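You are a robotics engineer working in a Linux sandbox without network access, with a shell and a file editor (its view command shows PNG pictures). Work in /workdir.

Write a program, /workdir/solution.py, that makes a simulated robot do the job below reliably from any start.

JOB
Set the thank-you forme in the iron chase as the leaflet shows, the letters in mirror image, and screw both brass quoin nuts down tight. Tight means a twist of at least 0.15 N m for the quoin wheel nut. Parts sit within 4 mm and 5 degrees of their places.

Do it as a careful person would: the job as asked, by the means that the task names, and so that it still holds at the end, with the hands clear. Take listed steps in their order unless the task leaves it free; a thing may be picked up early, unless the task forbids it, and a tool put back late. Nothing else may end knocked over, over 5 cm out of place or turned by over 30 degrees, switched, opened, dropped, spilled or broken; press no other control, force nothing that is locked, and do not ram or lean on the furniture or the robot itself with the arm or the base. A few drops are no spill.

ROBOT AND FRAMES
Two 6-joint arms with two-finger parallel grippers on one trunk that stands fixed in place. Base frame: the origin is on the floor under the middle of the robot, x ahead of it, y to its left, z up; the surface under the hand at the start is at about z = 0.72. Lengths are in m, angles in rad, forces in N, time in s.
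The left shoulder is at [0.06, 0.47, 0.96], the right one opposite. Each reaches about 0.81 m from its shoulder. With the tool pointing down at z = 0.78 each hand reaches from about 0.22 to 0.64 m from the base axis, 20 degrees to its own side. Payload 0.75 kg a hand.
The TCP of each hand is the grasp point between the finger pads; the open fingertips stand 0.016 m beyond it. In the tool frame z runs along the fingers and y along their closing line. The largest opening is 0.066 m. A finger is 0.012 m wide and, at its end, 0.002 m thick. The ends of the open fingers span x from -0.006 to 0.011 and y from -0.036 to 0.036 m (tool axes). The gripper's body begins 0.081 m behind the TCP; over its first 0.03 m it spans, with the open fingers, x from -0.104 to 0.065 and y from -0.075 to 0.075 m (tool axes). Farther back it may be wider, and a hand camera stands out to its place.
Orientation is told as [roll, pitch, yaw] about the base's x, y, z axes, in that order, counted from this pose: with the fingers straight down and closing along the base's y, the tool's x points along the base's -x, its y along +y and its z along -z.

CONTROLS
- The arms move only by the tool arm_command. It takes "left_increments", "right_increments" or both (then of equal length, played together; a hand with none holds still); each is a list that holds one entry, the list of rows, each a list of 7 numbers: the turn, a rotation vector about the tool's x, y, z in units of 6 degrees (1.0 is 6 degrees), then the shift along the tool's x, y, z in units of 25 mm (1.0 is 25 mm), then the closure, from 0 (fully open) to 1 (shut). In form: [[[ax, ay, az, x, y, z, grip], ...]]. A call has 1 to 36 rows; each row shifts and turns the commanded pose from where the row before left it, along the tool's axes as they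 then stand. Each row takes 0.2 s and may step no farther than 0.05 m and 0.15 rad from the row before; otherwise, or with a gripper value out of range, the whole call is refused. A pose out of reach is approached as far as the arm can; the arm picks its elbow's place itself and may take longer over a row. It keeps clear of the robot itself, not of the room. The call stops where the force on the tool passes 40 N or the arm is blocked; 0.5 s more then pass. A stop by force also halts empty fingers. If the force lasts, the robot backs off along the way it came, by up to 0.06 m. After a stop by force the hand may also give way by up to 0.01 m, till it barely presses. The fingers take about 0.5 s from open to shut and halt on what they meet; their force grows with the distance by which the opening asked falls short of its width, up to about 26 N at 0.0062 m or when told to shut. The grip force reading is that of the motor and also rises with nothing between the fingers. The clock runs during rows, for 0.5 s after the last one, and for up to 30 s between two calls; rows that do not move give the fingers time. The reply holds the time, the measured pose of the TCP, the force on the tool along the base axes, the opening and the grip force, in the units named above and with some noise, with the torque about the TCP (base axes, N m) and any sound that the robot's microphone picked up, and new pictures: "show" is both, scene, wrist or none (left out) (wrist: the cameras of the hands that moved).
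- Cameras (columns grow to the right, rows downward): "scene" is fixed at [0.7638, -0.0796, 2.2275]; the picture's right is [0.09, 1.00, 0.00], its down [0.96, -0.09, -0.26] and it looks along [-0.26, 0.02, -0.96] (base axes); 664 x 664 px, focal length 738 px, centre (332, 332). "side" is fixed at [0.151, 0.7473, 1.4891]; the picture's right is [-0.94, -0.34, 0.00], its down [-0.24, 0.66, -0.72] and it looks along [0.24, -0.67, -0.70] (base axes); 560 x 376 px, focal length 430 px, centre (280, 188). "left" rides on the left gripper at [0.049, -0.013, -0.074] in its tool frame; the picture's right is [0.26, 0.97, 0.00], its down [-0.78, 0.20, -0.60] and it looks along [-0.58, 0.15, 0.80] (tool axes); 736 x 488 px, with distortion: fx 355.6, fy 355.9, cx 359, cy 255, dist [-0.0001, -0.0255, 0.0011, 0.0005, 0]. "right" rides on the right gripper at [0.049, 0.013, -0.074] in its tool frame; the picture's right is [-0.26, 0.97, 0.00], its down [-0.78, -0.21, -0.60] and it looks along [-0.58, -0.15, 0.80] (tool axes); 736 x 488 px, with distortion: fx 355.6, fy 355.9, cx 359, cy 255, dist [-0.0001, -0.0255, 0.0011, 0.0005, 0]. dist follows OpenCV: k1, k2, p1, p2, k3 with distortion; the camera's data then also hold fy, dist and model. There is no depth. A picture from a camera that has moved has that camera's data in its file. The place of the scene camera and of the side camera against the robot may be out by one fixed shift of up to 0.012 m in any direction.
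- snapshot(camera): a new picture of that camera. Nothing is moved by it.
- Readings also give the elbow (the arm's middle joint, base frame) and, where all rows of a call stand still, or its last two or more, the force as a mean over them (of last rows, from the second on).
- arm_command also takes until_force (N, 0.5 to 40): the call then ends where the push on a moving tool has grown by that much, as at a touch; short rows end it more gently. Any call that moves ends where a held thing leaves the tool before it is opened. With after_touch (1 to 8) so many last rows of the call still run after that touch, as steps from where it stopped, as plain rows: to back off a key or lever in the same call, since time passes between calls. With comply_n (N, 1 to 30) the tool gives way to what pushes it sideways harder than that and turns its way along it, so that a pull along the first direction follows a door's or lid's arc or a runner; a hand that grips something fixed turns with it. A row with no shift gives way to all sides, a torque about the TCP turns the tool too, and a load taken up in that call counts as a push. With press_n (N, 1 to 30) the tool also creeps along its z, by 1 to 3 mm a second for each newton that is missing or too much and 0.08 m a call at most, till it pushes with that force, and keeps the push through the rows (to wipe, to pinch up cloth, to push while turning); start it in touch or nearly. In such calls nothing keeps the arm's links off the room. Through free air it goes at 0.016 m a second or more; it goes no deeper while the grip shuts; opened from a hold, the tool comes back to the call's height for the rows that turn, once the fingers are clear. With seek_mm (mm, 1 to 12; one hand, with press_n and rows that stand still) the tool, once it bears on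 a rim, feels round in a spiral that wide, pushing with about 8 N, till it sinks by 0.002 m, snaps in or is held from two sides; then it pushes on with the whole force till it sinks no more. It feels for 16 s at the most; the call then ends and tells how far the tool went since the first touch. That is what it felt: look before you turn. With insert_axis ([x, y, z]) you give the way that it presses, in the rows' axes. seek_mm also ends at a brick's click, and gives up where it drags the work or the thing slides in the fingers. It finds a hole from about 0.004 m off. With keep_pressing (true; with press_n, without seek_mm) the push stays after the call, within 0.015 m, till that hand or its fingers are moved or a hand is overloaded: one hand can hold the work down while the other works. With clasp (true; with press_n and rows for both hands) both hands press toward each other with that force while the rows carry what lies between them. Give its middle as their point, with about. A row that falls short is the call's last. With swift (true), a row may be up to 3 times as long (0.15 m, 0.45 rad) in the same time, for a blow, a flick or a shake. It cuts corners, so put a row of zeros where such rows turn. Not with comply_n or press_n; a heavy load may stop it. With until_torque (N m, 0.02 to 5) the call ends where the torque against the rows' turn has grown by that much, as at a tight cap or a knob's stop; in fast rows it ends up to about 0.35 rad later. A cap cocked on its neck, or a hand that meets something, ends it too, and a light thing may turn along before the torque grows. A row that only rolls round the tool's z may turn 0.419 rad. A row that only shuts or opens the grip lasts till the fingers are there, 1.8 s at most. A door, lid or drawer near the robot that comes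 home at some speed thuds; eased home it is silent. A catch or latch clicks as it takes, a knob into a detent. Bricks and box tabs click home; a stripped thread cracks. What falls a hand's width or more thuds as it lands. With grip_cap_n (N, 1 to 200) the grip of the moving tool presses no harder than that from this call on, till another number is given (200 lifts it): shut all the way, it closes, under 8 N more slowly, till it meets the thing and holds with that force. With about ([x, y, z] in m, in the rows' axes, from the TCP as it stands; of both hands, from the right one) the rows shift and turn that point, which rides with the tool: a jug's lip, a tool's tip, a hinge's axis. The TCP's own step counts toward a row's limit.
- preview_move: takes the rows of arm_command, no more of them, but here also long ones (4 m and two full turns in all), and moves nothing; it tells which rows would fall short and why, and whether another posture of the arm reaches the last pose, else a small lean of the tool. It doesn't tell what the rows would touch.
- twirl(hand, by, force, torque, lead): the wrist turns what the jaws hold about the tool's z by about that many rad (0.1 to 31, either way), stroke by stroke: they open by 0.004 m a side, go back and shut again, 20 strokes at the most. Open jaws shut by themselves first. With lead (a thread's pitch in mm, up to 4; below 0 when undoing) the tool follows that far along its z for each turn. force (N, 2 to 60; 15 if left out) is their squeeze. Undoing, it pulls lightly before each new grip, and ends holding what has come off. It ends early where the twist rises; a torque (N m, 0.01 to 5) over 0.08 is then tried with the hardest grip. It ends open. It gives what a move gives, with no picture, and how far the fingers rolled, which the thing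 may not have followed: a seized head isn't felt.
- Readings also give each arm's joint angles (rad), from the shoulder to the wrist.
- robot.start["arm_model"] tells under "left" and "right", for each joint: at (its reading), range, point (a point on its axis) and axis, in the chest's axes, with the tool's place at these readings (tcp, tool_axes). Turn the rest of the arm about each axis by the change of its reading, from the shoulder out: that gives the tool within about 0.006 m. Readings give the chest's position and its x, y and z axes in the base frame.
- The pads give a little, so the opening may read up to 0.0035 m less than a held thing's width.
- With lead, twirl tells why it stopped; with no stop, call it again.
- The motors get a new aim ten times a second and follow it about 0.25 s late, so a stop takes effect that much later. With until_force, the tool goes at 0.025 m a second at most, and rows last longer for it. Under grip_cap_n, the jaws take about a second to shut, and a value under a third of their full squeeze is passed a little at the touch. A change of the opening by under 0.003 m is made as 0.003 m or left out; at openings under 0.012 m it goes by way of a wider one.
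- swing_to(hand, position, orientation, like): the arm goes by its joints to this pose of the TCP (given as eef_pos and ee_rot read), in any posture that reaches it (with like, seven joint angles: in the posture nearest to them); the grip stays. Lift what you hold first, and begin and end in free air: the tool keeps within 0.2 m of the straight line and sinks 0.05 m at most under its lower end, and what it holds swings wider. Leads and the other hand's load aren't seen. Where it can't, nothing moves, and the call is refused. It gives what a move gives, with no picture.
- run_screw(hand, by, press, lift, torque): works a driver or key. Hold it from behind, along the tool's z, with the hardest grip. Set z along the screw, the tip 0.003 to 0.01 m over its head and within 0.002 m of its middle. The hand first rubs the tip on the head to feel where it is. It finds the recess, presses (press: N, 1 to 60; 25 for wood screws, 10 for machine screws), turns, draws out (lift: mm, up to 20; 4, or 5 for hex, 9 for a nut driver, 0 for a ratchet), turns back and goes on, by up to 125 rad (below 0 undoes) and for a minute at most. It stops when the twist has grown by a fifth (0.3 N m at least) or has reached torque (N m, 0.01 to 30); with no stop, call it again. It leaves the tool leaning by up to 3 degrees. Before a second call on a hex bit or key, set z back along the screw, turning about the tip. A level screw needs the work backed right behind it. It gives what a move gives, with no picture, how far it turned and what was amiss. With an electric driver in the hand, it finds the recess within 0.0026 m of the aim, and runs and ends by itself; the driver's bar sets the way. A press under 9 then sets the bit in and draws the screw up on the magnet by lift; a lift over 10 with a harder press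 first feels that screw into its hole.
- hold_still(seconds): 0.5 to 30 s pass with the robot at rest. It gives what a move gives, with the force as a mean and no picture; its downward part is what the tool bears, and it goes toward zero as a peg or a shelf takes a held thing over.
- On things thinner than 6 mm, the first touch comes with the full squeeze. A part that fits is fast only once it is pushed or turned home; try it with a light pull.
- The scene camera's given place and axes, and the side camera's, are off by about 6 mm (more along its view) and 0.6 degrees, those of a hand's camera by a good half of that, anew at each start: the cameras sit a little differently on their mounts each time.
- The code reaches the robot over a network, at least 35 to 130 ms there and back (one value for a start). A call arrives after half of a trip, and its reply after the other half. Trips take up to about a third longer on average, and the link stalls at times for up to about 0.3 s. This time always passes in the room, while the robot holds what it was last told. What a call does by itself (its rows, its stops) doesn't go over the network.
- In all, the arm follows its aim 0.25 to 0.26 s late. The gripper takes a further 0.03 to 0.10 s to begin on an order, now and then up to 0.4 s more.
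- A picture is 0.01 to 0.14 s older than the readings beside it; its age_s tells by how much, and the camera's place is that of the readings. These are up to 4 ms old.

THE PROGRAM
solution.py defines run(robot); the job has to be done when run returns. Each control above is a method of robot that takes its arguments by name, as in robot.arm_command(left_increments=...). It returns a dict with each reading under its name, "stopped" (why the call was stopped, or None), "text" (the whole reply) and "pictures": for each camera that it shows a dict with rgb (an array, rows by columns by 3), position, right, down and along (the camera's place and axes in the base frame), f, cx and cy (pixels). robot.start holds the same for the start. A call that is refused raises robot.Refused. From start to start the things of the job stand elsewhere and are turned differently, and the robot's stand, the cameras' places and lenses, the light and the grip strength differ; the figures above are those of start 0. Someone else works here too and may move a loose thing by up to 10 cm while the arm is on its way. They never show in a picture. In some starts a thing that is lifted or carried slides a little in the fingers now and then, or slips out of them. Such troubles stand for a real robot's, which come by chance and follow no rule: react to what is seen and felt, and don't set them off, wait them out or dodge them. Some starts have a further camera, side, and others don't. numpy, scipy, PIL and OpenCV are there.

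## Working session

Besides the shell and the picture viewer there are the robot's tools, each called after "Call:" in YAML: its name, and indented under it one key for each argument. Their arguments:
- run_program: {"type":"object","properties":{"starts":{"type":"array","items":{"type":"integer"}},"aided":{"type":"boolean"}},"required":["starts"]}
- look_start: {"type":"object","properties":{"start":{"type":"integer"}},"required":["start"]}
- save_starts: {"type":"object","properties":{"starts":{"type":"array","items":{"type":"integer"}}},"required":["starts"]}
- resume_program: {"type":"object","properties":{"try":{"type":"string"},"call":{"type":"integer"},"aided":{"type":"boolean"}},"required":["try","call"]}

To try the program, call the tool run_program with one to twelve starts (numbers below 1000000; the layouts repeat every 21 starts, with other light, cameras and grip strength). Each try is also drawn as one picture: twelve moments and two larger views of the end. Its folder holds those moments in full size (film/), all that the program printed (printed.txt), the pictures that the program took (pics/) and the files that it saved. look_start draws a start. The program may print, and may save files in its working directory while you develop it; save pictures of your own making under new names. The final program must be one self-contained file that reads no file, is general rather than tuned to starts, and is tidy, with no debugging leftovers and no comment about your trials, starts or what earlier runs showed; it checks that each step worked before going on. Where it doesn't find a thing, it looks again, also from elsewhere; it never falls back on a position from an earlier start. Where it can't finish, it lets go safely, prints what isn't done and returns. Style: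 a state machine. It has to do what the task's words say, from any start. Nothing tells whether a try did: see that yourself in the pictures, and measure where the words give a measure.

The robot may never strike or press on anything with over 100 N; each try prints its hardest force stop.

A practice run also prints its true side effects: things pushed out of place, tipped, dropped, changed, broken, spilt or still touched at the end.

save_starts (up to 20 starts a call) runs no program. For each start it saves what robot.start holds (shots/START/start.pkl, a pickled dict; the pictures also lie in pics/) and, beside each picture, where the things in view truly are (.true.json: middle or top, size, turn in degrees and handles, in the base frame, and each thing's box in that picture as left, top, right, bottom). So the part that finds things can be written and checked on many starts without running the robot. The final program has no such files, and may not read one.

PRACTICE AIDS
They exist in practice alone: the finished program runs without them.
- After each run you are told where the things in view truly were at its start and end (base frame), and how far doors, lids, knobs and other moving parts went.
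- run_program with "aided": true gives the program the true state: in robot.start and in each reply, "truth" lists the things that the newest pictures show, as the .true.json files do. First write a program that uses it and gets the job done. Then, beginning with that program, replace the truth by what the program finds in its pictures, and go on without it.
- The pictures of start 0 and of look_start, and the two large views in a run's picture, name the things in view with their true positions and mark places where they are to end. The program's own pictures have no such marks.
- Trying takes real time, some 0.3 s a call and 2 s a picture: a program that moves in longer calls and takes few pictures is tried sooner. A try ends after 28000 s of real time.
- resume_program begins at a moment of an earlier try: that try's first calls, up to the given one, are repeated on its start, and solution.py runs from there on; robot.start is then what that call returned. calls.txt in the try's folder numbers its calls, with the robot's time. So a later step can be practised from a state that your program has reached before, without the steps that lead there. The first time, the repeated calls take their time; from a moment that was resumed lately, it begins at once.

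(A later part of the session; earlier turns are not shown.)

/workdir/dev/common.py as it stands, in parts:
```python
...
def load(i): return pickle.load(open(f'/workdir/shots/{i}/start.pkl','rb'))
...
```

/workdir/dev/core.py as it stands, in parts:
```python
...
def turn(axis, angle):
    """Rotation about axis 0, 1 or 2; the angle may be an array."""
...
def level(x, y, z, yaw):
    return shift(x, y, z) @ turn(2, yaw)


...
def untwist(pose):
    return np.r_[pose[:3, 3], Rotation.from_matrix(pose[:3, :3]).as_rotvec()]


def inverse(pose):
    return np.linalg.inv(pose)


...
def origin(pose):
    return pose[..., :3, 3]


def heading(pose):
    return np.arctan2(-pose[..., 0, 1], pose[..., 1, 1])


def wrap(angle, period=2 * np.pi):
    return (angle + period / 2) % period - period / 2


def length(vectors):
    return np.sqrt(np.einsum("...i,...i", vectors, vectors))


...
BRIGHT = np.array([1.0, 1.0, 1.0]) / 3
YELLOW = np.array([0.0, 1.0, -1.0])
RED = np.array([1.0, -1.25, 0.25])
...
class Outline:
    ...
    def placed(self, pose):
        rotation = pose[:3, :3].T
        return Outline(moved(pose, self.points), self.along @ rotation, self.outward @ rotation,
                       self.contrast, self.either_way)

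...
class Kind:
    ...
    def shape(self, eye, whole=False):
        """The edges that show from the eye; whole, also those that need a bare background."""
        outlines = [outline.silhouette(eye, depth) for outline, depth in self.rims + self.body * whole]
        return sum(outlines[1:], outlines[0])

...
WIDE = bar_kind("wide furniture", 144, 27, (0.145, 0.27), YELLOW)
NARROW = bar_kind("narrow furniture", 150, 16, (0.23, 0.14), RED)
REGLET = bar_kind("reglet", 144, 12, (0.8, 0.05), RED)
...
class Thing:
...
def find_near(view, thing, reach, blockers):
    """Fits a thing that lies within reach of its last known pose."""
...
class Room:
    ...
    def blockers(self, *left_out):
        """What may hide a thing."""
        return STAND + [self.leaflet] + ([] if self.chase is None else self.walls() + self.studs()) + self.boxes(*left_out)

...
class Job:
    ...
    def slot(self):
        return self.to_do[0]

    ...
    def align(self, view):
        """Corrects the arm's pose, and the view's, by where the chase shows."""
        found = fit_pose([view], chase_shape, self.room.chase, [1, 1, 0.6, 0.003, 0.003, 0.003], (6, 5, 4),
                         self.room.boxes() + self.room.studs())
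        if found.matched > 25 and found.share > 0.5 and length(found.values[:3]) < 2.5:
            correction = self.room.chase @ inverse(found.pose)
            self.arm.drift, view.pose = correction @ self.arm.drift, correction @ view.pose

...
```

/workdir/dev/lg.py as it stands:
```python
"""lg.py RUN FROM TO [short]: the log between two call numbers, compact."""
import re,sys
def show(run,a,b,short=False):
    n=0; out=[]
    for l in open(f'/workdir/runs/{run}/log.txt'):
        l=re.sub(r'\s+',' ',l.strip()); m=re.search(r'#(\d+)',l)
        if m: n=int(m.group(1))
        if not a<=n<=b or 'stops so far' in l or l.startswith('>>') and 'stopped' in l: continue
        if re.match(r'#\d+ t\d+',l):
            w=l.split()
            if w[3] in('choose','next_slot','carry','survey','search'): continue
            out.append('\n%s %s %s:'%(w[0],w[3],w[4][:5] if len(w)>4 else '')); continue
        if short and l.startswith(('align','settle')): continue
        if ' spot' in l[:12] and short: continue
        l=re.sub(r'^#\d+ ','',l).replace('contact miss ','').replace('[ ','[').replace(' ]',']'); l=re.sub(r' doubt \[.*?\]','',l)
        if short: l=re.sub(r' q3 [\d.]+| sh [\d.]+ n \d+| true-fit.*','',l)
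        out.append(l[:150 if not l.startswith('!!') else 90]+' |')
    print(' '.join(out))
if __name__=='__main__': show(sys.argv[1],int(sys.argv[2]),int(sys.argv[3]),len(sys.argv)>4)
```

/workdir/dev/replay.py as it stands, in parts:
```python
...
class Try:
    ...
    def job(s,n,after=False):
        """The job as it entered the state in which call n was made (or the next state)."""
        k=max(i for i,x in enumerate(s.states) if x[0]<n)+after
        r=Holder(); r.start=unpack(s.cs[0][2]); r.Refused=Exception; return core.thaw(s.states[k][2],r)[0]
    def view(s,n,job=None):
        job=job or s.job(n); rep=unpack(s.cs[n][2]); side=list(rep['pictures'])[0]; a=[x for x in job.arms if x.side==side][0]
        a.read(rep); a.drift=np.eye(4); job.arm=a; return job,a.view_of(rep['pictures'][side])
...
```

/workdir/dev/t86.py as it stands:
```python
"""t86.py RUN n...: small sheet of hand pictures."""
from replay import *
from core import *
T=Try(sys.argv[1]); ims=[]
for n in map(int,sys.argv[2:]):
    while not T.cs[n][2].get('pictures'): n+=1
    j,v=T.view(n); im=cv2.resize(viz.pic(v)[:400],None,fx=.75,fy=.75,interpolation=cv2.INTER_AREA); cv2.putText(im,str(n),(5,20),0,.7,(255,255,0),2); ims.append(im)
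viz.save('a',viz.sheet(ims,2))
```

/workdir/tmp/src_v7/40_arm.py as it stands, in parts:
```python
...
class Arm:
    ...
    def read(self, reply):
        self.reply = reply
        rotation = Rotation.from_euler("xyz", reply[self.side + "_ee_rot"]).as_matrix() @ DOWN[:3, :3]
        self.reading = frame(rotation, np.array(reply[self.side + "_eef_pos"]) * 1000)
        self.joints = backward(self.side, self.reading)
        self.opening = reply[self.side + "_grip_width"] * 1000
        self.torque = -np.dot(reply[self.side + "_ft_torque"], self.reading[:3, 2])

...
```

View /workdir/tmp/a.png

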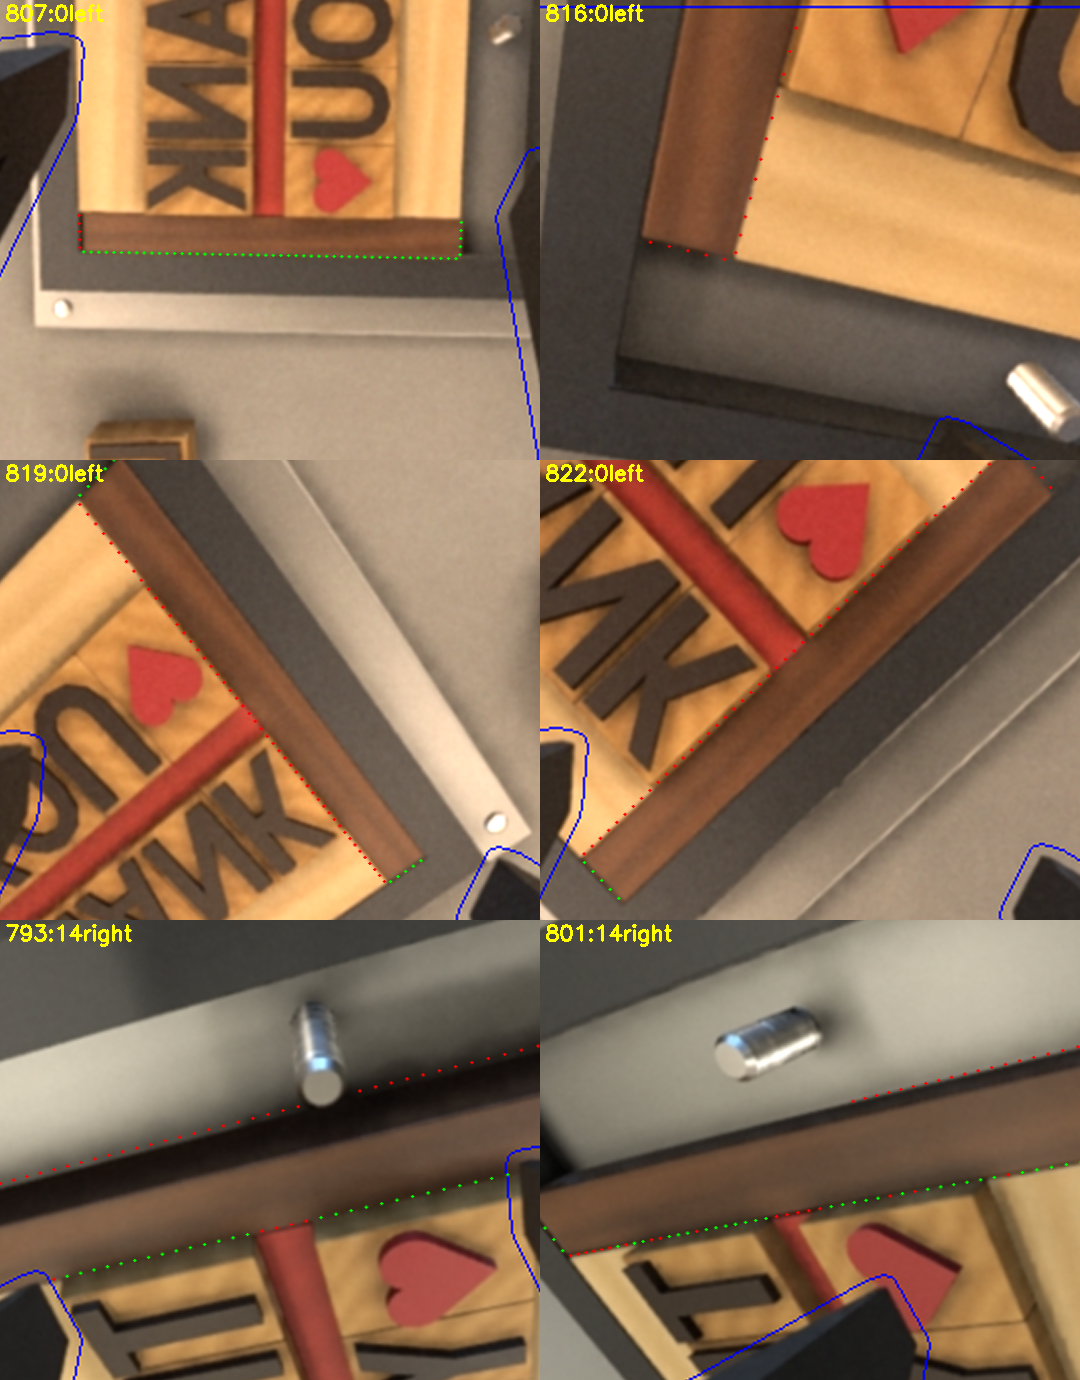

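```bash
cd /workdir/dev; export OMP_NUM_THREADS=1 OPENBLAS_NUM_THREADS=1; cat > t88.py <<'E'
"""Edge contrast for the narrow bar, against truth (aided) or the slot (unaided)."""
import glob,os
from replay import *
from core import *
KIND={'narrow':NARROW,'wide':WIDE,'reglet':REGLET}[sys.argv[1]]
VAR={'narrow':[-RED+a*BRIGHT for a in (0,.25,.5,.75,1.1)],'wide':[-YELLOW-a*BRIGHT for a in (0,.2,.4)],'reglet':[-RED,-RED+.3*BRIGHT]}[sys.argv[1]]
rs=np.random.default_rng(0); rows=[]
for d in sys.argv[2:]:
    T=Try(d)
    for (n0,name,_),(n1,_,_) in zip(T.states,T.states[1:]):
        if name not in('nudge','review','grasp'): continue
        pics=[n for n in range(n0+1,n1+1) if isinstance(T.cs[n][2],dict) and T.cs[n][2].get('pictures')]
        if not pics: continue
        n=pics[0]; j=T.job(n)
        if name!='review' and j.slot.kind is not KIND: continue
        j,v=T.view(n,j)
        if name!='grasp': j.align(v)
        things=[t for t in j.room.placed.values() if t.kind is KIND] if name=='review' else [j.thing]
        for t in things:
            tr=[level(*np.array(x['centre'][:2])*1000,origin(t.pose)[2],np.radians(x['yaw']+90)) for x in T.cs[n][2].get('truth') or [] if sys.argv[1] in x['name']]
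            if name=='review' and not tr: tr=[j.room.chase@s.pose for s,o in j.room.placed.items() if o is t]
            tr=[p for p in tr if length(origin(p-t.pose))<60]
            if not tr: continue
            true=tr[0]
            if abs(wrap(heading(true)-heading(t.pose),np.pi))>.7: true=true@turn(2,np.pi/2)
            for rep in range(2):
                g=true@level(*rs.normal(size=2)*(3 if name=='nudge' else 1.5),0,rs.normal()*.02); r=[]
                for c in VAR:
                    KIND.rims[0][0].contrast[:]=c
                    f=find_near(v,Thing(KIND,g),{'nudge':12,'review':4,'grasp':7}[name],j.room.blockers(t)); e=untwist(inverse(true)@f.pose)
                    r.append([e[0],e[1],np.degrees(e[5]),f.share,f.matched,f.doubt[:2].max(),f.least_share])
                rows.append((d,n,name,r))
pickle.dump(rows,open('/workdir/tmp/t88_%s_%s.pkl'%(sys.argv[1],sys.argv[2]),'wb'))
E
A=$(cd ../runs; ls -d 023_*); B=$(cd ../runs; ls -d 025_* 018_start{0,1,4,5,7,8,14,15}); (timeout 560 python t88.py narrow $A &  timeout 560 python t88.py narrow $B; wait); cat > t89.py <<'E'
import pickle,glob,sys,numpy as np
np.set_printoptions(precision=2,suppress=True,linewidth=200)
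rows=[r for f in glob.glob('/workdir/tmp/t88_%s_*.pkl'%sys.argv[1]) for r in pickle.load(open(f,'rb'))]
for name in('grasp','nudge','review'):
    R=np.array([r[3] for r in rows if r[2]==name]); print(name,len(R))
    for k in range(R.shape[1]):
        x=R[:,k]; sure=(x[:,3]>.55)&(x[:,4]>20)&(x[:,5]<1.2); bad=(abs(x[:,1])>2)|(abs(x[:,0])>3)|(abs(x[:,2])>1.5)
        print('  ',k,'share pct',np.percentile(x[:,3],[2,10,50]),'unsure',(~sure).sum(),'sure&bad',(sure&bad).sum(),'bad',bad.sum(),'rms',np.sqrt((np.clip(x[sure,:3],-3,3)**2).mean(0)),'least',np.percentile(x[:,6],[2,10]))
E
python t89.py narrow
```

```text
grasp 100
   0 share pct [0.74 0.92 1.  ] unsure 5 sure&bad 63 bad 66 rms [2.31 2.06 0.46] least [0.08 0.6 ]
   1 share pct [0.87 0.95 1.  ] unsure 5 sure&bad 63 bad 65 rms [2.28 2.07 0.48] least [0.08 0.92]
   2 share pct [0.7  0.93 1.  ] unsure 6 sure&bad 62 bad 65 rms [2.29 2.07 0.48] least [0.08 0.92]
   3 share pct [0.46 0.89 1.  ] unsure 8 sure&bad 60 bad 67 rms [2.29 2.06 0.48] least [0.08 0.91]
   4 share pct [0.5  0.74 1.  ] unsure 8 sure&bad 63 bad 70 rms [2.26 2.09 0.55] least [0.08 0.76]
nudge 284
   0 share pct [0.33 0.63 1.  ] unsure 71 sure&bad 139 bad 189 rms [2.11 2.03 0.43] least [0.15 0.47]
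   1 share pct [0.39 0.81 0.91] unsure 60 sure&bad 147 bad 188 rms [2.14 1.95 0.46] least [0.08 0.5 ]
   2 share pct [0.29 0.72 0.88] unsure 76 sure&bad 147 bad 205 rms [2.27 1.99 0.6 ] least [0.08 0.08]
   3 share pct [0.29 0.59 0.86] unsure 90 sure&bad 143 bad 216 rms [2.31 2.05 0.7 ] least [0.08 0.08]
   4 share pct [0.34 0.65 0.86] unsure 91 sure&bad 147 bad 220 rms [2.42 2.06 0.65] least [0.08 0.14]
review 148
   0 share pct [0.4  0.61 1.  ] unsure 25 sure&bad 45 bad 60 rms [1.55 1.58 0.34] least [0.13 0.5 ]
   1 share pct [0.63 0.82 0.95] unsure 15 sure&bad 45 bad 56 rms [1.6  1.51 0.36] least [0.08 0.66]
   2 share pct [0.29 0.82 0.92] unsure 15 sure&bad 51 bad 62 rms [1.7  1.57 0.36] least [0.08 0.5 ]
   3 share pct [0.23 0.78 0.91] unsure 14 sure&bad 56 bad 68 rms [1.78 1.62 0.41] least [0.16 0.41]
   4 share pct [0.43 0.69 0.9 ] unsure 13 sure&bad 61 bad 74 rms [1.87 1.63 0.45] least [0.25 0.49]
```

```bash
cd /workdir/dev; export OMP_NUM_THREADS=1 OPENBLAS_NUM_THREADS=1; python - <<'E'
s=open('t88.py').read()
s=s.replace("[-RED+a*BRIGHT for a in (0,.25,.5,.75,1.1)]","[-RED,-RED+.15*BRIGHT,-RED+.3*BRIGHT,(-1,1.6,-.45),(-1,1.8,-.5),(-1,2,-.6),(-1,1.4,0),(-.8,1.1,0)]")
s=s.replace("r.append([e[0],e[1],","w=origin(f.pose-true); r.append([w[0],w[1],")
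s=s.replace("e=untwist(inverse(true)@f.pose)","e=untwist(inverse(true)@f.pose)").replace("rows.append((d,n,name,r))","rows.append((d,n,name,r,heading(true),bool(T.cs[n][2].get('truth'))))")
open('t88.py','w').write(s)
s=open('t89.py').read()
s=s.replace("for name in('grasp'","""rows=[(*r[:3],np.array(r[3]),*r[4:]) for r in rows]
for d in {r[0] for r in rows}:
    mine=[r for r in rows if r[0]==d and r[2]!='grasp']
    off=np.median([r[3][:3,:2] for r in mine],(0,1)) if mine else 0
    for r in rows:
        if r[0]!=d: continue
        r[3][:,:2]-=np.median(r[3][:,:2],0) if r[2]=='grasp' else off if r[5] else 0
        c,s=np.cos(r[4]),np.sin(r[4]); r[3][:,:2]=r[3][:,:2]@[[c,-s],[s,c]]
for name in('grasp'""")
open('t89.py','w').write(s)
E
rm ../tmp/t88_*; A=$(cd ../runs; ls -d 023_*); B=$(cd ../runs; ls -d 025_* 018_start{0,1,4,5,7,8,14,15}); time (timeout 570 python t88.py narrow $A &  timeout 570 python t88.py narrow $B; wait); python t89.py narrow
```

```text
grasp 100
   0 share pct [0.74 0.92 1.  ] unsure 5 sure&bad 0 bad 0 rms [0.22 0.12 0.46] least [0.08 0.6 ]
   1 share pct [0.87 0.95 1.  ] unsure 5 sure&bad 0 bad 0 rms [0.03 0.05 0.47] least [0.08 0.92]
   2 share pct [0.8  0.95 1.  ] unsure 5 sure&bad 0 bad 0 rms [0.01 0.01 0.48] least [0.08 0.92]
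   3 share pct [0.87 0.92 1.  ] unsure 5 sure&bad 0 bad 0 rms [0.03 0.04 0.47] least [0.08 0.91]
   4 share pct [0.7  0.92 1.  ] unsure 4 sure&bad 1 bad 1 rms [0.32 0.09 0.46] least [0.08 0.85]
   5 share pct [0.72 0.91 1.  ] unsure 4 sure&bad 1 bad 1 rms [0.41 0.12 0.47] least [0.08 0.83]
   6 share pct [0.78 0.95 1.  ] unsure 5 sure&bad 0 bad 0 rms [0.08 0.02 0.49] least [0.08 0.92]
   7 share pct [0.82 0.95 1.  ] unsure 5 sure&bad 0 bad 0 rms [0.02 0.02 0.49] least [0.08 0.92]
nudge 284
   0 share pct [0.33 0.63 1.  ] unsure 71 sure&bad 33 bad 51 rms [0.89 1.24 0.43] least [0.15 0.47]
   1 share pct [0.49 0.78 0.97] unsure 53 sure&bad 4 bad 17 rms [0.84 0.55 0.45] least [0.32 0.68]
   2 share pct [0.35 0.8  0.9 ] unsure 64 sure&bad 30 bad 55 rms [1.35 0.57 0.46] least [0.08 0.45]
   3 share pct [0.42 0.8  0.95] unsure 54 sure&bad 7 bad 22 rms [0.93 0.55 0.45] least [0.17 0.59]
   4 share pct [0.25 0.79 0.89] unsure 71 sure&bad 39 bad 74 rms [1.49 0.6  0.48] least [0.05 0.27]
   5 share pct [0.29 0.7  0.87] unsure 84 sure&bad 57 bad 117 rms [1.7  0.79 0.6 ] least [0.07 0.08]
   6 share pct [0.4  0.81 0.91] unsure 65 sure&bad 36 bad 66 rms [1.44 0.56 0.46] least [0.08 0.46]
   7 share pct [0.38 0.77 0.9 ] unsure 65 sure&bad 28 bad 54 rms [1.33 0.57 0.46] least [0.08 0.41]
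review 148
   0 share pct [0.4  0.61 1.  ] unsure 25 sure&bad 4 bad 18 rms [0.59 0.63 0.34] least [0.13 0.5 ]
   1 share pct [0.54 0.76 0.99] unsure 19 sure&bad 3 bad 15 rms [0.61 0.58 0.4 ] least [0.2 0.5]
   2 share pct [0.6  0.85 0.94] unsure 15 sure&bad 2 bad 12 rms [0.79 0.67 0.37] least [0.08 0.66]
   3 share pct [0.58 0.79 0.97] unsure 15 sure&bad 2 bad 13 rms [0.63 0.53 0.33] least [0.08 0.64]
   4 share pct [0.28 0.82 0.93] unsure 12 sure&bad 5 bad 13 rms [0.97 0.7  0.36] least [0.25 0.56]
   5 share pct [0.28 0.8  0.92] unsure 12 sure&bad 11 bad 20 rms [1.23 0.82 0.39] least [0.25 0.5 ]
   6 share pct [0.67 0.85 0.95] unsure 14 sure&bad 3 bad 13 rms [0.87 0.69 0.38] least [0.41 0.77]
   7 share pct [0.6  0.83 0.94] unsure 15 sure&bad 2 bad 13 rms [0.79 0.67 0.37] least [0.08 0.7 ]
real	4m6.950s
user	7m36.746s
sys	0m18.198s
```

```bash
cd /workdir/dev; export OMP_NUM_THREADS=1 OPENBLAS_NUM_THREADS=1; python - <<'E'
s=open('t88.py').read()
s=s.replace("[-RED,-RED+.15*BRIGHT,-RED+.3*BRIGHT,(-1,1.6,-.45),(-1,1.8,-.5),(-1,2,-.6),(-1,1.4,0),(-.8,1.1,0)]","[-RED+a*BRIGHT for a in (.1,.15,.2,.1,.15,.2)]")
s=s.replace("for c in VAR:","for i,c in enumerate(VAR):").replace("KIND.rims[0][0].contrast[:]=c","KIND.rims[0][0].contrast[:]=c; KIND.rims[0][0].either_way[:]=i>2")
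open('t88.py','w').write(s)
E
rm ../tmp/t88_*; A=$(cd ../runs; ls -d 023_*); B=$(cd ../runs; ls -d 025_* 018_start{0,1,4,5,7,8,14,15}); time (timeout 570 python t88.py narrow $A &  timeout 570 python t88.py narrow $B; wait); python t89.py narrow
```

```text
grasp 100
   0 share pct [0.87 0.93 1.  ] unsure 6 sure&bad 0 bad 1 rms [0.02 0.02 0.47] least [0.08 0.89]
   1 share pct [0.87 0.95 1.  ] unsure 5 sure&bad 0 bad 0 rms [0.   0.   0.47] least [0.08 0.92]
   2 share pct [0.87 0.95 1.  ] unsure 5 sure&bad 0 bad 0 rms [0.01 0.02 0.47] least [0.08 0.92]
   3 share pct [0.87 0.93 1.  ] unsure 6 sure&bad 0 bad 1 rms [0.03 0.02 0.47] least [0.08 0.89]
   4 share pct [0.87 0.95 1.  ] unsure 5 sure&bad 0 bad 0 rms [0.   0.01 0.47] least [0.08 0.92]
   5 share pct [0.87 0.95 1.  ] unsure 5 sure&bad 0 bad 0 rms [0.01 0.02 0.47] least [0.08 0.92]
nudge 284
   0 share pct [0.52 0.75 1.  ] unsure 52 sure&bad 12 bad 23 rms [0.75 0.77 0.48] least [0.15 0.65]
   1 share pct [0.49 0.78 0.97] unsure 53 sure&bad 4 bad 17 rms [0.84 0.55 0.45] least [0.32 0.68]
   2 share pct [0.43 0.78 0.94] unsure 55 sure&bad 8 bad 23 rms [0.96 0.56 0.45] least [0.16 0.66]
   3 share pct [0.58 0.81 1.  ] unsure 52 sure&bad 15 bad 28 rms [0.8  0.84 0.46] least [0.13 0.67]
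   4 share pct [0.61 0.81 0.98] unsure 50 sure&bad 10 bad 22 rms [0.86 0.7  0.46] least [0.14 0.69]
   5 share pct [0.69 0.83 0.95] unsure 50 sure&bad 18 bad 29 rms [1.02 0.76 0.45] least [0.12 0.68]
review 148
   0 share pct [0.46 0.77 1.  ] unsure 21 sure&bad 3 bad 15 rms [0.59 0.61 0.37] least [0.2 0.5]
   1 share pct [0.54 0.76 0.99] unsure 19 sure&bad 3 bad 15 rms [0.61 0.58 0.4 ] least [0.2 0.5]
   2 share pct [0.45 0.76 0.97] unsure 17 sure&bad 2 bad 12 rms [0.67 0.57 0.36] least [0.08 0.63]
   3 share pct [0.63 0.83 1.  ] unsure 19 sure&bad 3 bad 14 rms [0.58 0.61 0.36] least [0.08 0.61]
   4 share pct [0.5  0.76 0.98] unsure 17 sure&bad 3 bad 17 rms [0.6  0.57 0.39] least [0.08 0.72]
   5 share pct [0.49 0.82 0.97] unsure 19 sure&bad 2 bad 15 rms [0.67 0.58 0.36] least [0.08 0.61]
real	3m22.470s
user	6m15.112s
sys	0m15.375s
```

```bash
cd /workdir/dev; for a in 100 104; do echo "== $a"; grep "^!!" ../runs/025_start$a/log.txt | cut -c4-70 | tr '\n' ';'; echo; done; for a in 101 102 103 108 111; do echo -n "== $a "; grep "^!!" ../runs/025_start$a/log.txt | cut -c4-60 | tr '\n' ';'; echo; done
```

```text
== 100
#137 grasp: the part has turned in the fingers;#143 set_down: the part has turned in the fingers;#267 nudge: the part does not go into its slot;#281 grasp: the K is not where it was;#362 nudge: the part does not go into its slot;#387 grasp: the part has turned in the fingers;#984 grasp: no way to take it;#990 grasp: no way to take it;#1024 inspect: the narrow furniture is not where it was;#1572 to do 0;
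== 104
#138 carry: stopped in row 6 (left hand): the held thing left the t;#140 recover: the narrow furniture is not where it was;#265 nudge: the part does not go into its slot;#323 nudge: the part does not go into its slot;#1089 start_nut: stopped in row 4 (left hand): the force on the too;#1510 to do 0;
== 101 #415 grasp: no way to take it;#849 grasp: stopped in row 6 (right hand): the held thing;#851 recover: the narrow furniture is not where it was;#969 grasp: the part has turned in the fingers;#1402 to do 0;
== 102 #876 grasp: the nut is not where it was;#1302 to do 0;
== 103 #185 set_down: the part has turned in the fingers;#196 set_down: the part does not get down to the bed;#1203 grasp: stopped in row 6 (left hand): the held thing;#1205 recover: the nut is not where it was;#1413 to do 0;
== 108 #310 grasp: the part does not show under the hand;#874 grasp: stopped in row 7 (right hand): the held thing;#876 recover: the quoin is not where it was;#892 grasp: the fingers do not get down beside the part;#1434 to do 0;
== 111 #105 grasp: the part does not show under the hand;#1419 to do 0;
```

```bash
cd /workdir/dev; python lg.py 025_start100 118 400 s | sed 's/near [a-z]* furniture/near/g; s/ F \[[^]]*\] tq [-0-9.]* op [0-9.]*//g' | cut -c1-330
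```

```text
#119 stage narro: in hand [0. -0. 0.3 0. -0. -0.] open 15.0 | [0.3 -0.2 1.2] | 
#123 inspect narro: 
#126 grasp narro: plan awk 1.7 left tilt 19 tip [-25.4 0. 3.1] w 16 gap [2.9 12.] 540.9 62.6 726.0 0.5d | near moved [3. 1.3 0. 0. -0. 0.] | [0.6 -1.3 1.4] | in hand [0.9 -0. 0.1 -0. -0.1 -0.6] open 15.0 | in hand [0. 0.5 -1.4 0.2 -6.3 4.] open 15.0 | !! #137 grasp: the part has turned in the fingers | 
#137 recover narro: 
#142 set_down narro: in hand [2.8 0.1 0.3 -0.1 6.4 -3.5] open 15.0 | !! #143 set_down: the part has turned in the fingers | 
#143 recover narro: 
#147 set_down narro: in hand [-0. 0.1 -0.3 -0. -0.1 -0.1] open 15.0 | [0.4 -1.1 1.4] | 
#152 nudge narro: near moved [-5.6 0.1 0. -0. -0. -0.2] | push dir 90 gaps [8.3 13.5] left tilt 21 open 56 stroke 22.5 | [1.1 -0. 1.6] | [0.4 -1.9 4.9] | [-1.2 1.2 -0.5] | 
#161 nudge narro: near moved [-0.4 7.6 -0.2 -0. 0. 0.8] | near moved [-0.9 0.1 -0. 0. 0. 0.3] | push dir 0 gaps [9.1 -0.5] left tilt 13 open 0 stroke 19.1 | [-1.3 1.4 -2.] | [-4.2 -0.3 -1.8] | [0.5 -0. 2.1] | 
#169 nudge narro: near moved [9. -0.1 -0. 0. 0. -0.] | near moved [-0.2 -0.1 -0. 0. 0. -0.] | 
#171 inspect wide: 
#175 grasp wide: plan awk 4.8 right tilt 32 tip [-48.7 0. 4.1] w 27 gap [35.9 9.3] 570.1 -14.1 726.0 87.0d | near moved [0.2 0.8 -0.7 -0. 0. -0.2] | [2.1 0.8 2.5] | [0.3 -0.1 0.5] | in hand [0.1 0.4 -0.1 -0. 0.1 0.4] open 25.8 | in hand [0. 0. -0. 0. 0. -0.1] open 25.8 | delivery gap [36. 5.3] 570.0 -10.1 726.0 87.0d | 
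#188 set_down wide: in hand [-0. -0.1 0.3 0. 0.2 0.] open 25.8 | [0.8 0.4 0.4] | 
#195 nudge wide: near moved [9.3 0.3 -0.1 -0. 0. -0.1] | push dir 0 gaps [39.4 -3.7] right tilt 35 open 0 stroke 32.2 | [1.7 0.2 1.5] | [1.4 0.2 1.7] | [-0.4 -0.4 -1.3] | 
#203 nudge wide: near moved [9.7 6.4 0. -0. -0. -6.4] | near moved [-14.3 3. -0.1 -0. 0. -6.] | push dir 0 gaps [23.8 12.7] right tilt 35 open 0 stroke 33.4 | [1.3 -0. 1.8] | [-2.8 0.7 -0.4] | [-0.2 0.3 -0.5] | 
#212 nudge wide: near moved [1.9 -11.8 -0.3 -0. 0. 9.5] | near moved [-1.7 9.7 -0. 0. 0. 7.4] | push dir 90 gaps [-0.3 9.6] right tilt 27 open 0 stroke 20.6 | [-0.1 0.2 2.3] | [-0. -0.4 1.4] | [1.3 -4.2 0.4] | [1.3 -1. 0.8] | 
#223 nudge wide: near moved [10. 0.3 0. 0. -0. 0.2] | near moved [0.5 0.3 -0. 0. 0. 0.2] | 
#225 inspect K: 
#230 grasp K: plan awk 3.0 left tilt 32 tip [2.5 0. 8.] w 27 gap [8.9 12.1] 562.1 41.3 726.0 0.5d | near K moved [1. -0.6 0.2 0. 0. -0.3] | [0.5 -0.4 -0.2] | in hand [-0.8 -0. 0.8 -0. 0.1 -0.1] open 25.8 | in hand [-0. 0. 0.1 0. 0.1 -0.] open 25.8 | delivery gap [4.9 12.] 566.1 41.3 726.0 0.5d | 
#241 set_down K: in hand [0.1 0.1 -0.1 0.4 0.1 0.1] open 25.8 | [0.5 -0.6 0.3] | 
#249 nudge K: near K moved [-0.8 0.6 -0. 0. 0. 0.2] | push dir 90 gaps [5.3 12.1] left tilt 37 open 0 stroke 21.1 | [-0.4 0.2 0.] | [1.9 -2.7 5.1] | [0.7 1.2 -0.4] | 
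#257 nudge K: near K moved [1.2 8.1 -0.1 -0. 0. 0.8] | near K moved [1.1 -4. -0.1 -0. 0. 0.8] | push dir 0 gaps [4.3 4.3] left tilt 18 open 0 stroke 14.3 | [0.1 1. 0.9] | [-5.1 -1.6 -2.4] | [1.3 0. 3.] | 
#265 nudge K: near K moved [4.7 -1.4 -0. 0. 0. -0.9] | near K moved [0.4 -1.4 -0. 0. 0. -0.9] | push dir 90 gaps [-0.6 5.3] NONE | !! #267 nudge: the part does not go into its slot | 
#267 recover K: 
#270 inspect K: 
#273 grasp K: plan awk 7.3 left tilt 19 tip [-0. -1.4 12.] w 42 skew 11 -0 staged 231.0 180.0 720.0 -90.0d | near K moved [0.6 0.3 -0.1 0. 0. 0.1] | [-0.3 -0.2 0.4] | in hand [11.1 1.7 -7.5 -1.3 -10.2 1.6] open 41.8 | !! #281 grasp: the K is not where it was | 
#281 recover K: 
#284 retrieve K: retrieve 0.59 [569.2 48.2 726.] [0.1 0. 1.] flat | retrieve 0.74 [569.9 48.2 726.] [0. 0. 0.6] flat | 
#290 inspect K: 
#293 grasp K: plan awk 8.2 left tilt 19 tip [-0. -1.4 12.] w 42 skew 11 -0 staged 231.0 220.0 720.0 -90.0d | near K moved [0.1 0.1 -0. -0. 0. -0.2] | [-0.1 -1.4 1.9] | in hand [-1. -0.5 -0.3 0.2 0. -1.6] open 41.5 | in hand [-0. -0.1 -0.5 0.2 0.4 -0.1] open 41.5 | 
#305 stage K: in hand [0. 0. -0.4 0.2 0.3 -0.1] open 41.5 | [2. -1.6 3.7] | [2.5 -1.6 3.5] | 
#310 review K: near moved [0.2 0.6 0. -0. -0. 0.4] | near moved [0.1 1. -0. 0. -0. 0.3] | near moved [-0.4 -2.2 -0. -0. 0. 1.2] | near moved [-0.2 -2.1 -0. -0. 0. 1.4] | 
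#314 nudge wide: near moved [-0.3 -2.1 -0. -0. 0. 1.3] | near moved [-0.3 -0.5 -0.1 0. 0. -0.2] | 
#319 inspect K: 
#323 grasp K: plan awk 1.9 left tilt 25 tip [-0. -1.9 8.] w 42 gap [27. 3.2] 544.0 50.2 726.0 0.5d | near K moved [0.6 -0.5 0.1 -0. -0. -0.1] | [-1.2 0.3 0.5] | in hand [-0.7 0.1 0.8 0. -0.1 0.1] open 40.8 | in hand [-0.1 -0. 0.2 0. -0.3 0.] open 40.8 | 
#336 set_down K: in hand [0. -0. -0. 0. -0. -0.1] open 40.8 | [1.3 -0.8 0.7] | 
#344 nudge K: near K moved [-0.2 0.4 -0.1 -0. 0. 0.5] | push dir 0 gaps [26. 3.7] left tilt 18 open 0 stroke 35.0 | [1.3 -0.7 -0.3] | [-2.4 -1.2 -0.4] | [1.5 0.2 1.5] | 
#352 nudge K: near K moved [5.3 -1.8 -0. 0. 0. -5.3] | near K moved [0.2 -2.6 -0. -0. 0. -1.4] | push dir 90 gaps [-0.3 6.2] left tilt 35 open 0 stroke 16.2 | [0.2 0.1 -0.4] | [0.6 -2.2 4.9] | [-1.1 0.5 -0.9] | 
#360 nudge K: near K moved [0.5 2.1 -0.1 -0. 0. 0.3] | near K moved [0.6 -4.1 -0.1 -0. 0. 0.3] | push dir 90 gaps [-0.9 4.] NONE | !! #362 nudge: the part does not go into its slot | 
#362 recover K: 
#365 review K: near moved [-0.1 -0.1 -0. -0. 0. -0.2] | near moved [0. 0.6 0. -0. -0. -0.4] | near moved [0.1 -1.4 -0. -0. 0. 1.6] | near moved [-0.1 -1.8 -0. -0. 0. 1.6] | 
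#369 nudge narro: near moved [-0.1 8.4 0. -0. -0. 0.1] | 
#371 nudge wide: near moved [0.2 -1.5 -0. -0. 0. 1.7] | 
#373 inspect K: 
#377 grasp K: plan awk 7.2 left tilt 19 tip [-0. -1.4 12.] w 42 skew 11 -0 staged 247.0 120.0 720.0 -90.0d | near K moved [0.5 0.2 -0.1 0. 0. 0.1] | [0.5 0.1 0.4] | in hand [11. 1.6 -7.6 -1.5 -9.6 1.6] open 41.8 | in hand [-8.9 -0.5 3.9 -5.1 -8.2 1.1] open 41.8 | !! #387 grasp: the part has turned in the fingers | 
#387 recover K: 
#391 stage K: in hand [-0.3 -0.1 0.4 -0.1 -0.7 -0.2] open 41.8 | [1.3 -1. 3.1] | [1.2 -1. 3.7] | 
#396 inspect K: 
#399 grasp K: plan awk 1.9 left tilt 25 tip [-0. -1.9 8.] w 42 gap [27. 3.2] 544.0 50.2 726.0 0.5d |
```

```bash
cd /workdir/dev; export OMP_NUM_THREADS=1 OPENBLAS_NUM_THREADS=1; python t86.py 025_start100 197 225 259 267 314 369; python lg.py 025_start100 400 470 s | sed 's/near [a-z]* furniture/near/g; s/ F \[[^]]*\] tq [-0-9.]* op [0-9.]*//g' | cut -c1-250; echo; python lg.py 025_start104 215 375 s | sed 's/near [a-z]* furniture/near/g; s/ F \[[^]]*\] tq [-0-9.]* op [0-9.]*//g' | cut -c1-250
```

```text
near K moved [1.4 -1.3 0.1 -0. -0. -0.1] | [-0. 0.3 -1.4] | in hand [-0.7 0.1 0.8 0. -0.1 0.] open 40.8 | in hand [-0.1 -0. 0.1 -0. -0.2 0.] open 40.8 | 
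#410 set_down K: in hand [0. -0. 0. 0. -0.1 -0.1] open 40.8 | [1.3 -0.2 0.6] | 
#415 nudge K: near K moved [0.2 0.3 -0.1 0. 0. -0.1] | push dir 0 gaps [25.5 2.9] left tilt 18 open 0 stroke 34.5 | [-0.8 0.7 -2.5] | [-5.1 -1.8 -4.1] | [1.4 -0.7 1.7] | 
#423 nudge K: near K moved [1.9 4.6 0. -0. -0. -13.6] | near K moved [0.3 1.3 -0.1 0. 0. 0.1] | push dir 90 gaps [-0.3 1.7] left tilt 37 open 0 stroke 11.7 | [0.4 -0.3 0.4] | [0.8 -1.6 3.1] | [0.3 0.7 -0.2] | 
#432 nudge K: near K moved [0.8 1.9 -0.1 0. 0. -0.] | near K moved [0.8 0.2 -0.1 0. 0. -0.] | 
#434 inspect N: 
#438 grasp N: plan awk 3.0 left tilt 32 tip [2.5 0. 8.] w 30 gap [36. 3.3] 535.3 21.6 726.0 0.5d | near N moved [1.5 -0.2 0.4 0. -0. -0.1] | [0.3 0.6 -1.] | in hand [0.4 0.3 1.1 0. 0. 0.] open 29.2 | in hand [-0.1 -0.1 0.1 0. -0. -0.1] open 29.2 | 
#451 set_down N: in hand [-0. -0.1 0.1 -0.1 0.2 0.1] open 29.2 | [-0. -0.6 0.9] | 
#457 nudge N: near N moved [0.5 0.7 -0.1 0. 0. -0.3] | push dir 0 gaps [35.7 3.] left tilt 27 open 0 stroke 44.7 | [-0.1 -0.1 -0.] | [-4.5 -1.6 -2.3] | [0.6 -0.6 1.4] | 
#465 nudge N: near N moved [7.8 3. -0. -0. 0. -1.2] | near N moved [0.8 2.6 0. 0. 0. 0.2] | 
#467 inspect A: 
#470 grasp A: plan awk 3.0 right tilt 32 tip [2.5 0. 8.] w 32 gap [15.8 27.1] 555.7 -33.2 726.0 0.5d |

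[-4.4 3.6 -2.7] | [1.5 0.7 2.] | 
#217 nudge wide: near moved [-0.4 -19.5 -0.1 0. 0. 2.2] | near moved [-1.9 4.3 -0.1 -0. 0. 3.5] | push dir 89 gaps [-0. 10.6] right tilt 27 open 0 stroke 20.6 | [0.8 0.3 3.6] | [-0.4 -0.3 0.] | [0.5 -3.1 -0.5] | [2.2 -0.3 1.] | 
#227 nudge wide: near moved [10.7 -0.1 -0. 0. -0. 0.3] | near moved [0.1 -0.1 0. 0. -0. 0.3] | 
#229 inspect K: 
#234 grasp K: plan awk 3.2 left tilt 32 tip [2.5 0. 8.] w 27 gap [21.1 11.7] 553.2 30.5 726.0 -0.7d | near K moved [0.9 -1. -0.1 0. 0. -0.1] | [1.2 -0.4 1.5] | in hand [-0.3 0.3 -0.1 -0. 0. -0.2] open 26.1 | in hand [0. -0. -0. -0. 0. 0.1] open 26.1 
#247 set_down K: in hand [-0. -0.1 -1.5 -0.1 0. 0.] open 26.1 | [1.4 -1.8 0.5] | 
#253 nudge K: near K moved [-1.1 0.5 -0.1 -0. 0. 0.4] | push dir -1 gaps [11.7 10.5] left tilt 22 open 0 stroke 20.7 | [1.3 -0.2 2.3] | [0.3 0.8 1.2] | [-3.8 -2.8 -0.6] | [2.9 -1.3 2.3] | 
#263 nudge K: near K moved [11.8 -1.9 -0.1 0. 0. 1.6] | near K moved [0.1 -1.9 -0.1 0. 0. 1.6] | push dir 89 gaps [0.3 12.9] NONE | !! #265 nudge: the part does not go into its slot | 
#265 recover K: 
#268 inspect K: 
#271 grasp K: plan awk 9.2 left tilt 32 tip [-0. -2.5 12.] w 42 skew 11 -0 staged 359.0 220.0 720.0 -112.5d | near K moved [-0.7 0.4 -0.1 0. 0. -0.] | [2.4 -0.8 2.4] | [1.3 -0.2 1.2] | in hand [5.6 0.6 -3. -5.3 -3.3 4.8] open 42.5 | in hand [-3.9 -0.
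#285 stage K: in hand [1.4 0.3 -4.4 -1.8 9.7 -0.1] open 42.5 | [-0.4 -0.2 0.7] | 
#289 inspect K: 
#292 grasp K: plan awk 3.0 left tilt 32 tip [2.5 0. 8.] w 27 gap [21.1 11.7] 553.2 30.5 726.0 -0.7d | near K moved [1. 0.2 -0.1 -0. 0. 0.1] | [-1.3 0.6 -0.1] | in hand [0.3 0.2 -0. -0.1 0.2 -0.1] open 26.1 | in hand [0. -0.1 -1.3 -0. 0.3 -0.2] open 2
#305 set_down K: in hand [-0.1 -0.1 0. -0. 0.1 0.1] open 26.1 | [0.3 -0.8 0.5] | 
#313 nudge K: near K moved [-0.8 -0.3 -0. 0. 0. -0.1] | push dir -1 gaps [12.5 10.1] left tilt 22 open 0 stroke 21.5 | [-0.4 0.5 -0.9] | [-3.9 -0.4 -1.8] | [-0.8 0.3 0.3] | 
#321 nudge K: near K moved [12.9 -0.5 -0.1 -0. 0. 0.5] | near K moved [0.4 -0.6 -0.1 -0. 0. 0.5] | push dir 89 gaps [-0.4 10.8] NONE | !! #323 nudge: the part does not go into its slot | 
#323 recover K: 
#326 review K: near moved [-0.2 3.8 -0. 0. -0. -0.4] | near moved [-0.1 4.3 -0. 0. 0. 0.4] | near moved [-0.3 -1. -0. -0. 0. 0.7] | near moved [-0.2 -1. -0.1 -0. 0. 0.9] | 
#330 inspect K: 
#334 grasp K: plan awk 12.0 left tilt 44 tip [3.9 0. 12.] w 27 gap [3.1 7.] 571.2 35.3 726.0 -0.7d | near K moved [-0.4 1.4 -0.1 0. 0. -0.1] | [-0.2 -0.2 0.4] | in hand [0.9 0.1 0.1 0.1 0. 0.2] open 26.1 | in hand [-0.1 0. -0. -0.1 0. 0.1] open 26.1 
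#345 set_down K: in hand [-0.1 -0. 0. -0.1 0. -0.] open 26.1 | [-1. 1.4 0.4] | 
#352 nudge K: near K moved [-0.2 -1.3 -0.1 0. 0. -0.6] | push dir 89 gaps [4.4 7.1] right tilt 43 open 0 stroke 16.1 | [1. 1.4 1.9] | [2. -2.6 -0.3] | [0.7 -0.6 1.9] | 
#362 nudge K: near K moved [0.4 7.4 -0.1 0. 0. 0.6] | near K moved [0.5 0.3 -0.1 0. 0. 0.6] | push dir -1 gaps [3.7 -0.5] left tilt 22 open 0 stroke 13.7 | [0.2 -0.3 -1.5] | [-5.1 0. -2.6] | [1.5 -0.3 1.3] | 
#374 nudge K:
```

View /workdir/tmp/a.png

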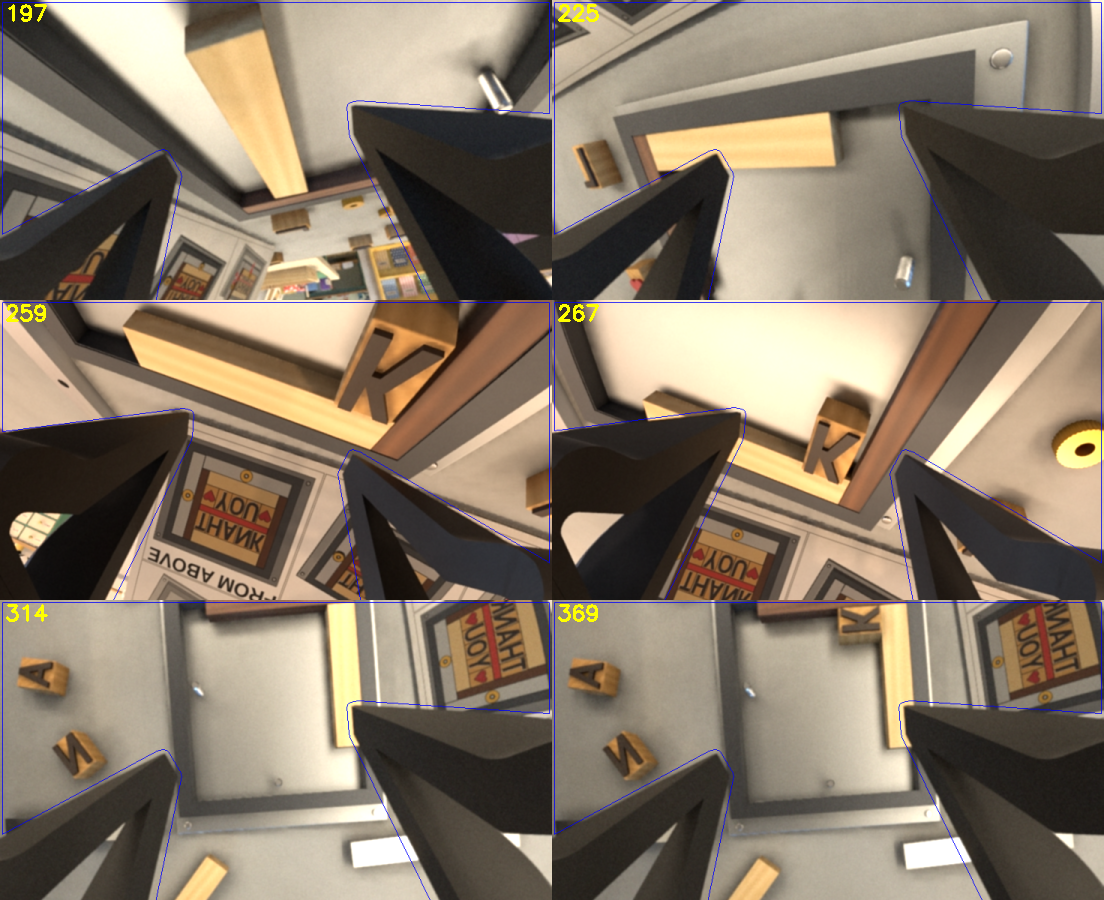

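```bash
cd /workdir/dev; f() { echo "== $1"; python lg.py 025_start$1 $2 $3 s | sed 's/near [a-z]* furniture/near/g; s/ tq [-0-9.]* op [0-9.]*//g' | cut -c1-${4:-420}; }; f 104 1074 1105 900; f 103 170 215; f 100 975 1045 300; f 102 866 895 300;  f 101 412 432 300
```

```text
== 104
[1.8 0.3 1.7] F [-8. 0.8 3.6] | in hand [0.2 0.2 0.3 -0. 0. -0.] open 22.6 | in hand [-0. -0. 0.1 0. -0.2 0.] open 22.6 | 
#1084 start_nut nut: in hand [-0. 0. 0.1 -0. 0.6 -0.] open 22.6 | !! #1089 start_nut: stopped in row 4 (left hand): the force on the tool passed its limit a | 
#1089 recover nut: 
#1093 start_nut nut: in hand [0.1 -0. 0.2 -0. 2.7 0.] open 22.6 | [-0.4 -0.3 3.1] F [-18.4 21.5 12.4] | [-0.2 -0.3 2.4] F [-13.2 14. 6.] | [-0.8 0.5 -6.3] F [12.9 -14.7 -14.7] | [-0.5 0.5 0.7] F [4.4 -5.3 3.2] | held True | 
#1103 screw nut: stroke right 19 tilt 9 |
== 103

#173 grasp wide: plan awk 4.8 right tilt 32 tip [-48.7 0. 4.1] w 27 gap [27. 7.] 574.9 -19.1 726.0 86.5d | near moved [2.3 -0.5 -0.4 -0. -0. 0.1] | [-0.9 -0.2 0.5] F [-3.5 -2.7 4.9] | in hand [0.7 0. -0.1 0. -0.1 -0.4] open 26.0 | in hand [0. 0.1 -0.1 -0. -0. -0.2] open 26.0 | delivery gap [27. 5.] 574.9 -17.1 726.0 86.5d | 
#184 set_down wide: in hand [15.7 5.4 -1. -0.4 -1.3 -2.8] open 26.0 | !! #185 set_down: the part has turned in the fingers | 
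#185 recover wide: delivery gap [21. 16.] 580.9 -28.1 726.0 86.5d | 
#189 set_down wide: in hand [0.1 0.4 0.3 -0. 0. 0.2] open 26.0 | [2.9 2.8 8.7] F [-10.6 -5.6 9.5] | [3.2 3. 10.] F [10.7 2.8 7.6] | !! #196 set_down: the part does not get down to the bed | 
#196 recover wide: delivery staged 263.0 -20.0 720.0 112.5d | 
#200 stage wide: in hand [-0. 0. -2.1 0. 3.8 -0.1] open 26.0 | [-0.1 1.7 5.] F [-5.6 -4.3 11.1] | [0.6 2.4 6.4] F [-4.9 -4.2 14.3] | 
#205 review wide: near moved [-0.4 -2.5 -0.1 0. 0. 0.2] | near moved [0. -2.4 -0.1 0. 0. 0.1] | 
#208 nudge narro: near moved [-0.1 0.1 -0.1 0. 0. -0.1] | push dir 90 gaps [0.1 2.3] left tilt 21 open 56 stroke 11.3 |
== 100
[-4.9 0.7 -3.8] F [-15.5 -16.2 3.7] | [0.6 0.7 1.6] F [14. 16.7 -5.6] | 
#977 nudge wide: near moved [-0.1 -1.4 -0.3 -0. 0. 2.2] | near moved [-0.2 -0.1 -0.4 -0. 0. 0.5] | 
#979 inspect narro: 
#984 grasp narro: plan NONE | push dir 91 gaps [-0.1 35.] NONE | push dir 91 gaps [-0.1 35.] NONE | push dir 91 gaps [-0.1 35.] NONE | push dir 91 gaps [-0.1 35.] NONE | !! #984 grasp: no way to take it | 
#984 recover narro: 
#987 inspect narro: 
#990 grasp narro: plan NONE | push dir 91 gaps [-0.1 35.] NONE | push dir 91 gaps [-0.1 35.] NONE | push dir 91 gaps [-0.1 35.] NONE | push dir 91 gaps [-0.1 35.] NONE | !! #990 grasp: no way to take it | 
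#990 recover narro: 
#993 review narro: near moved [0.1 -2.4 -0. 0. -0. -0.9] | near moved [0.1 2.4 -0. 0. -0. 0.] | near moved [0. 1.5 -0. -0. -0. -1.5] | near moved [0. -0.3 0. 0. 0. 0.1] | near K moved [-0.8 0.2 -0. -0. 0. -0.1] | near K moved [0.4 0.4 -0. -0. 0. 0.] | near N moved [-0.5 0.4 0. 0. -0. 0.] | near N mo
#997 nudge narro: near moved [-0.1 -2.4 0. -0. 0. -0.] | near moved [-0.2 -9.6 -0. 0. 0. -0.3] | 
#1002 nudge wide: near moved [-1.9 1.4 -0.1 0. 0. -1.7] | push dir 90 gaps [-0.7 1.6] right tilt 30 open 0 stroke 10.6 | [-0.3 -1. -1.8] F [-10.5 -7.2 3.4] | [0.2 -2.4 -2.9] F [-15. -10.7 3.3] | [1. 0.9 1.1] F [17.1 11.9 -7.1] | 
#1010 nudge wide: near moved [5.3 0.2 -0. 0. 0. 0.] | near moved [3.7 0.2 -0. 0. 0. 0.] | 
#1012 nudge regle: near reglet moved [-0. -0. 0. 0. -0. 0.] | near reglet moved [-0.1 -1.7 -0. 0. 0. 0.2] | 
#1017 inspect narro: !! #1024 inspect: the narrow furniture is not where it was | 
#1024 recover narro: 
#1027 inspect narro: 
#1031 grasp narro: plan awk 2.0 right tilt 0 tip [-53.6 0. 3.] w 16 gap [4.9 7.] 540.2 -92.4 726.0 3.9d | near moved [0.5 -0.2 -0. 0. -0. 0.1] | [-2.8 -0.9 -1.5] F [-12.9 -1.2 3.2] | in hand [0.2 0.4 -0. -0. 0. 0.2] open 15.0 | in hand [0. 0.2 -0.2 -0. 0.3 0.1] open 15.0 | 
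#1045 set_down narro:
== 102

#867 grasp nut: plan awk 7.3 left tilt 25 tip [-1.9 0. 3.6] w 24 staged 263.0 0.0 720.0 -0.0d | near nut moved [-0.2 -0.3 -0.1 0. -0. -0.] | [-1.8 1.1 -0.3] F [-4. 4.7 4.1] | in hand [-0. 0.1 0. -0. -0. -0.] open 22.5 | !! #876 grasp: the nut is not where it was | 
#876 recover nut: 
#879 retrieve nut: retrieve 0.71 [209.8 158.9 719.8] [0. -0. -0.] flat | 
#882 inspect nut: 
#885 grasp nut: plan awk 10.3 left tilt 32 tip [-2.5 0. 4.1] w 24 staged 231.0 40.0 720.0 -0.0d | near nut moved [0.1 0. -0.1 0. 0. -0.] | [-0.4 0.5 1.6] F [-1.7 2.3 3.1] | in hand [0. 0.1 -0.2 0. 0. 0.] open 22.5 | in hand [-0.1 0.2 -1.6 0. 0.4 0.] open 22.5 |
== 101

#412 inspect T: 
#415 grasp T: plan NONE | !! #415 grasp: no way to take it | 
#415 recover T: 
#418 inspect T: 
#421 grasp T: plan NONE | push dir 87 gaps [0.7 15.] left tilt 14 open 0 stroke 20.0 | 
#421 shove T: [-0.3 -0.2 1.3] F [-2.2 3. 3.8] | [0.8 -2.2 1.2] F [10.3 -8.1 -6.] | [-0.2 0.1 -0.4] F [-7.9 6. 3.] | 
#427 inspect T: 
#430 grasp T: plan NONE | push dir 87 gaps [0.7 15.] left tilt 7 open 0 stroke 20.0 | 
#430 shove T:
```

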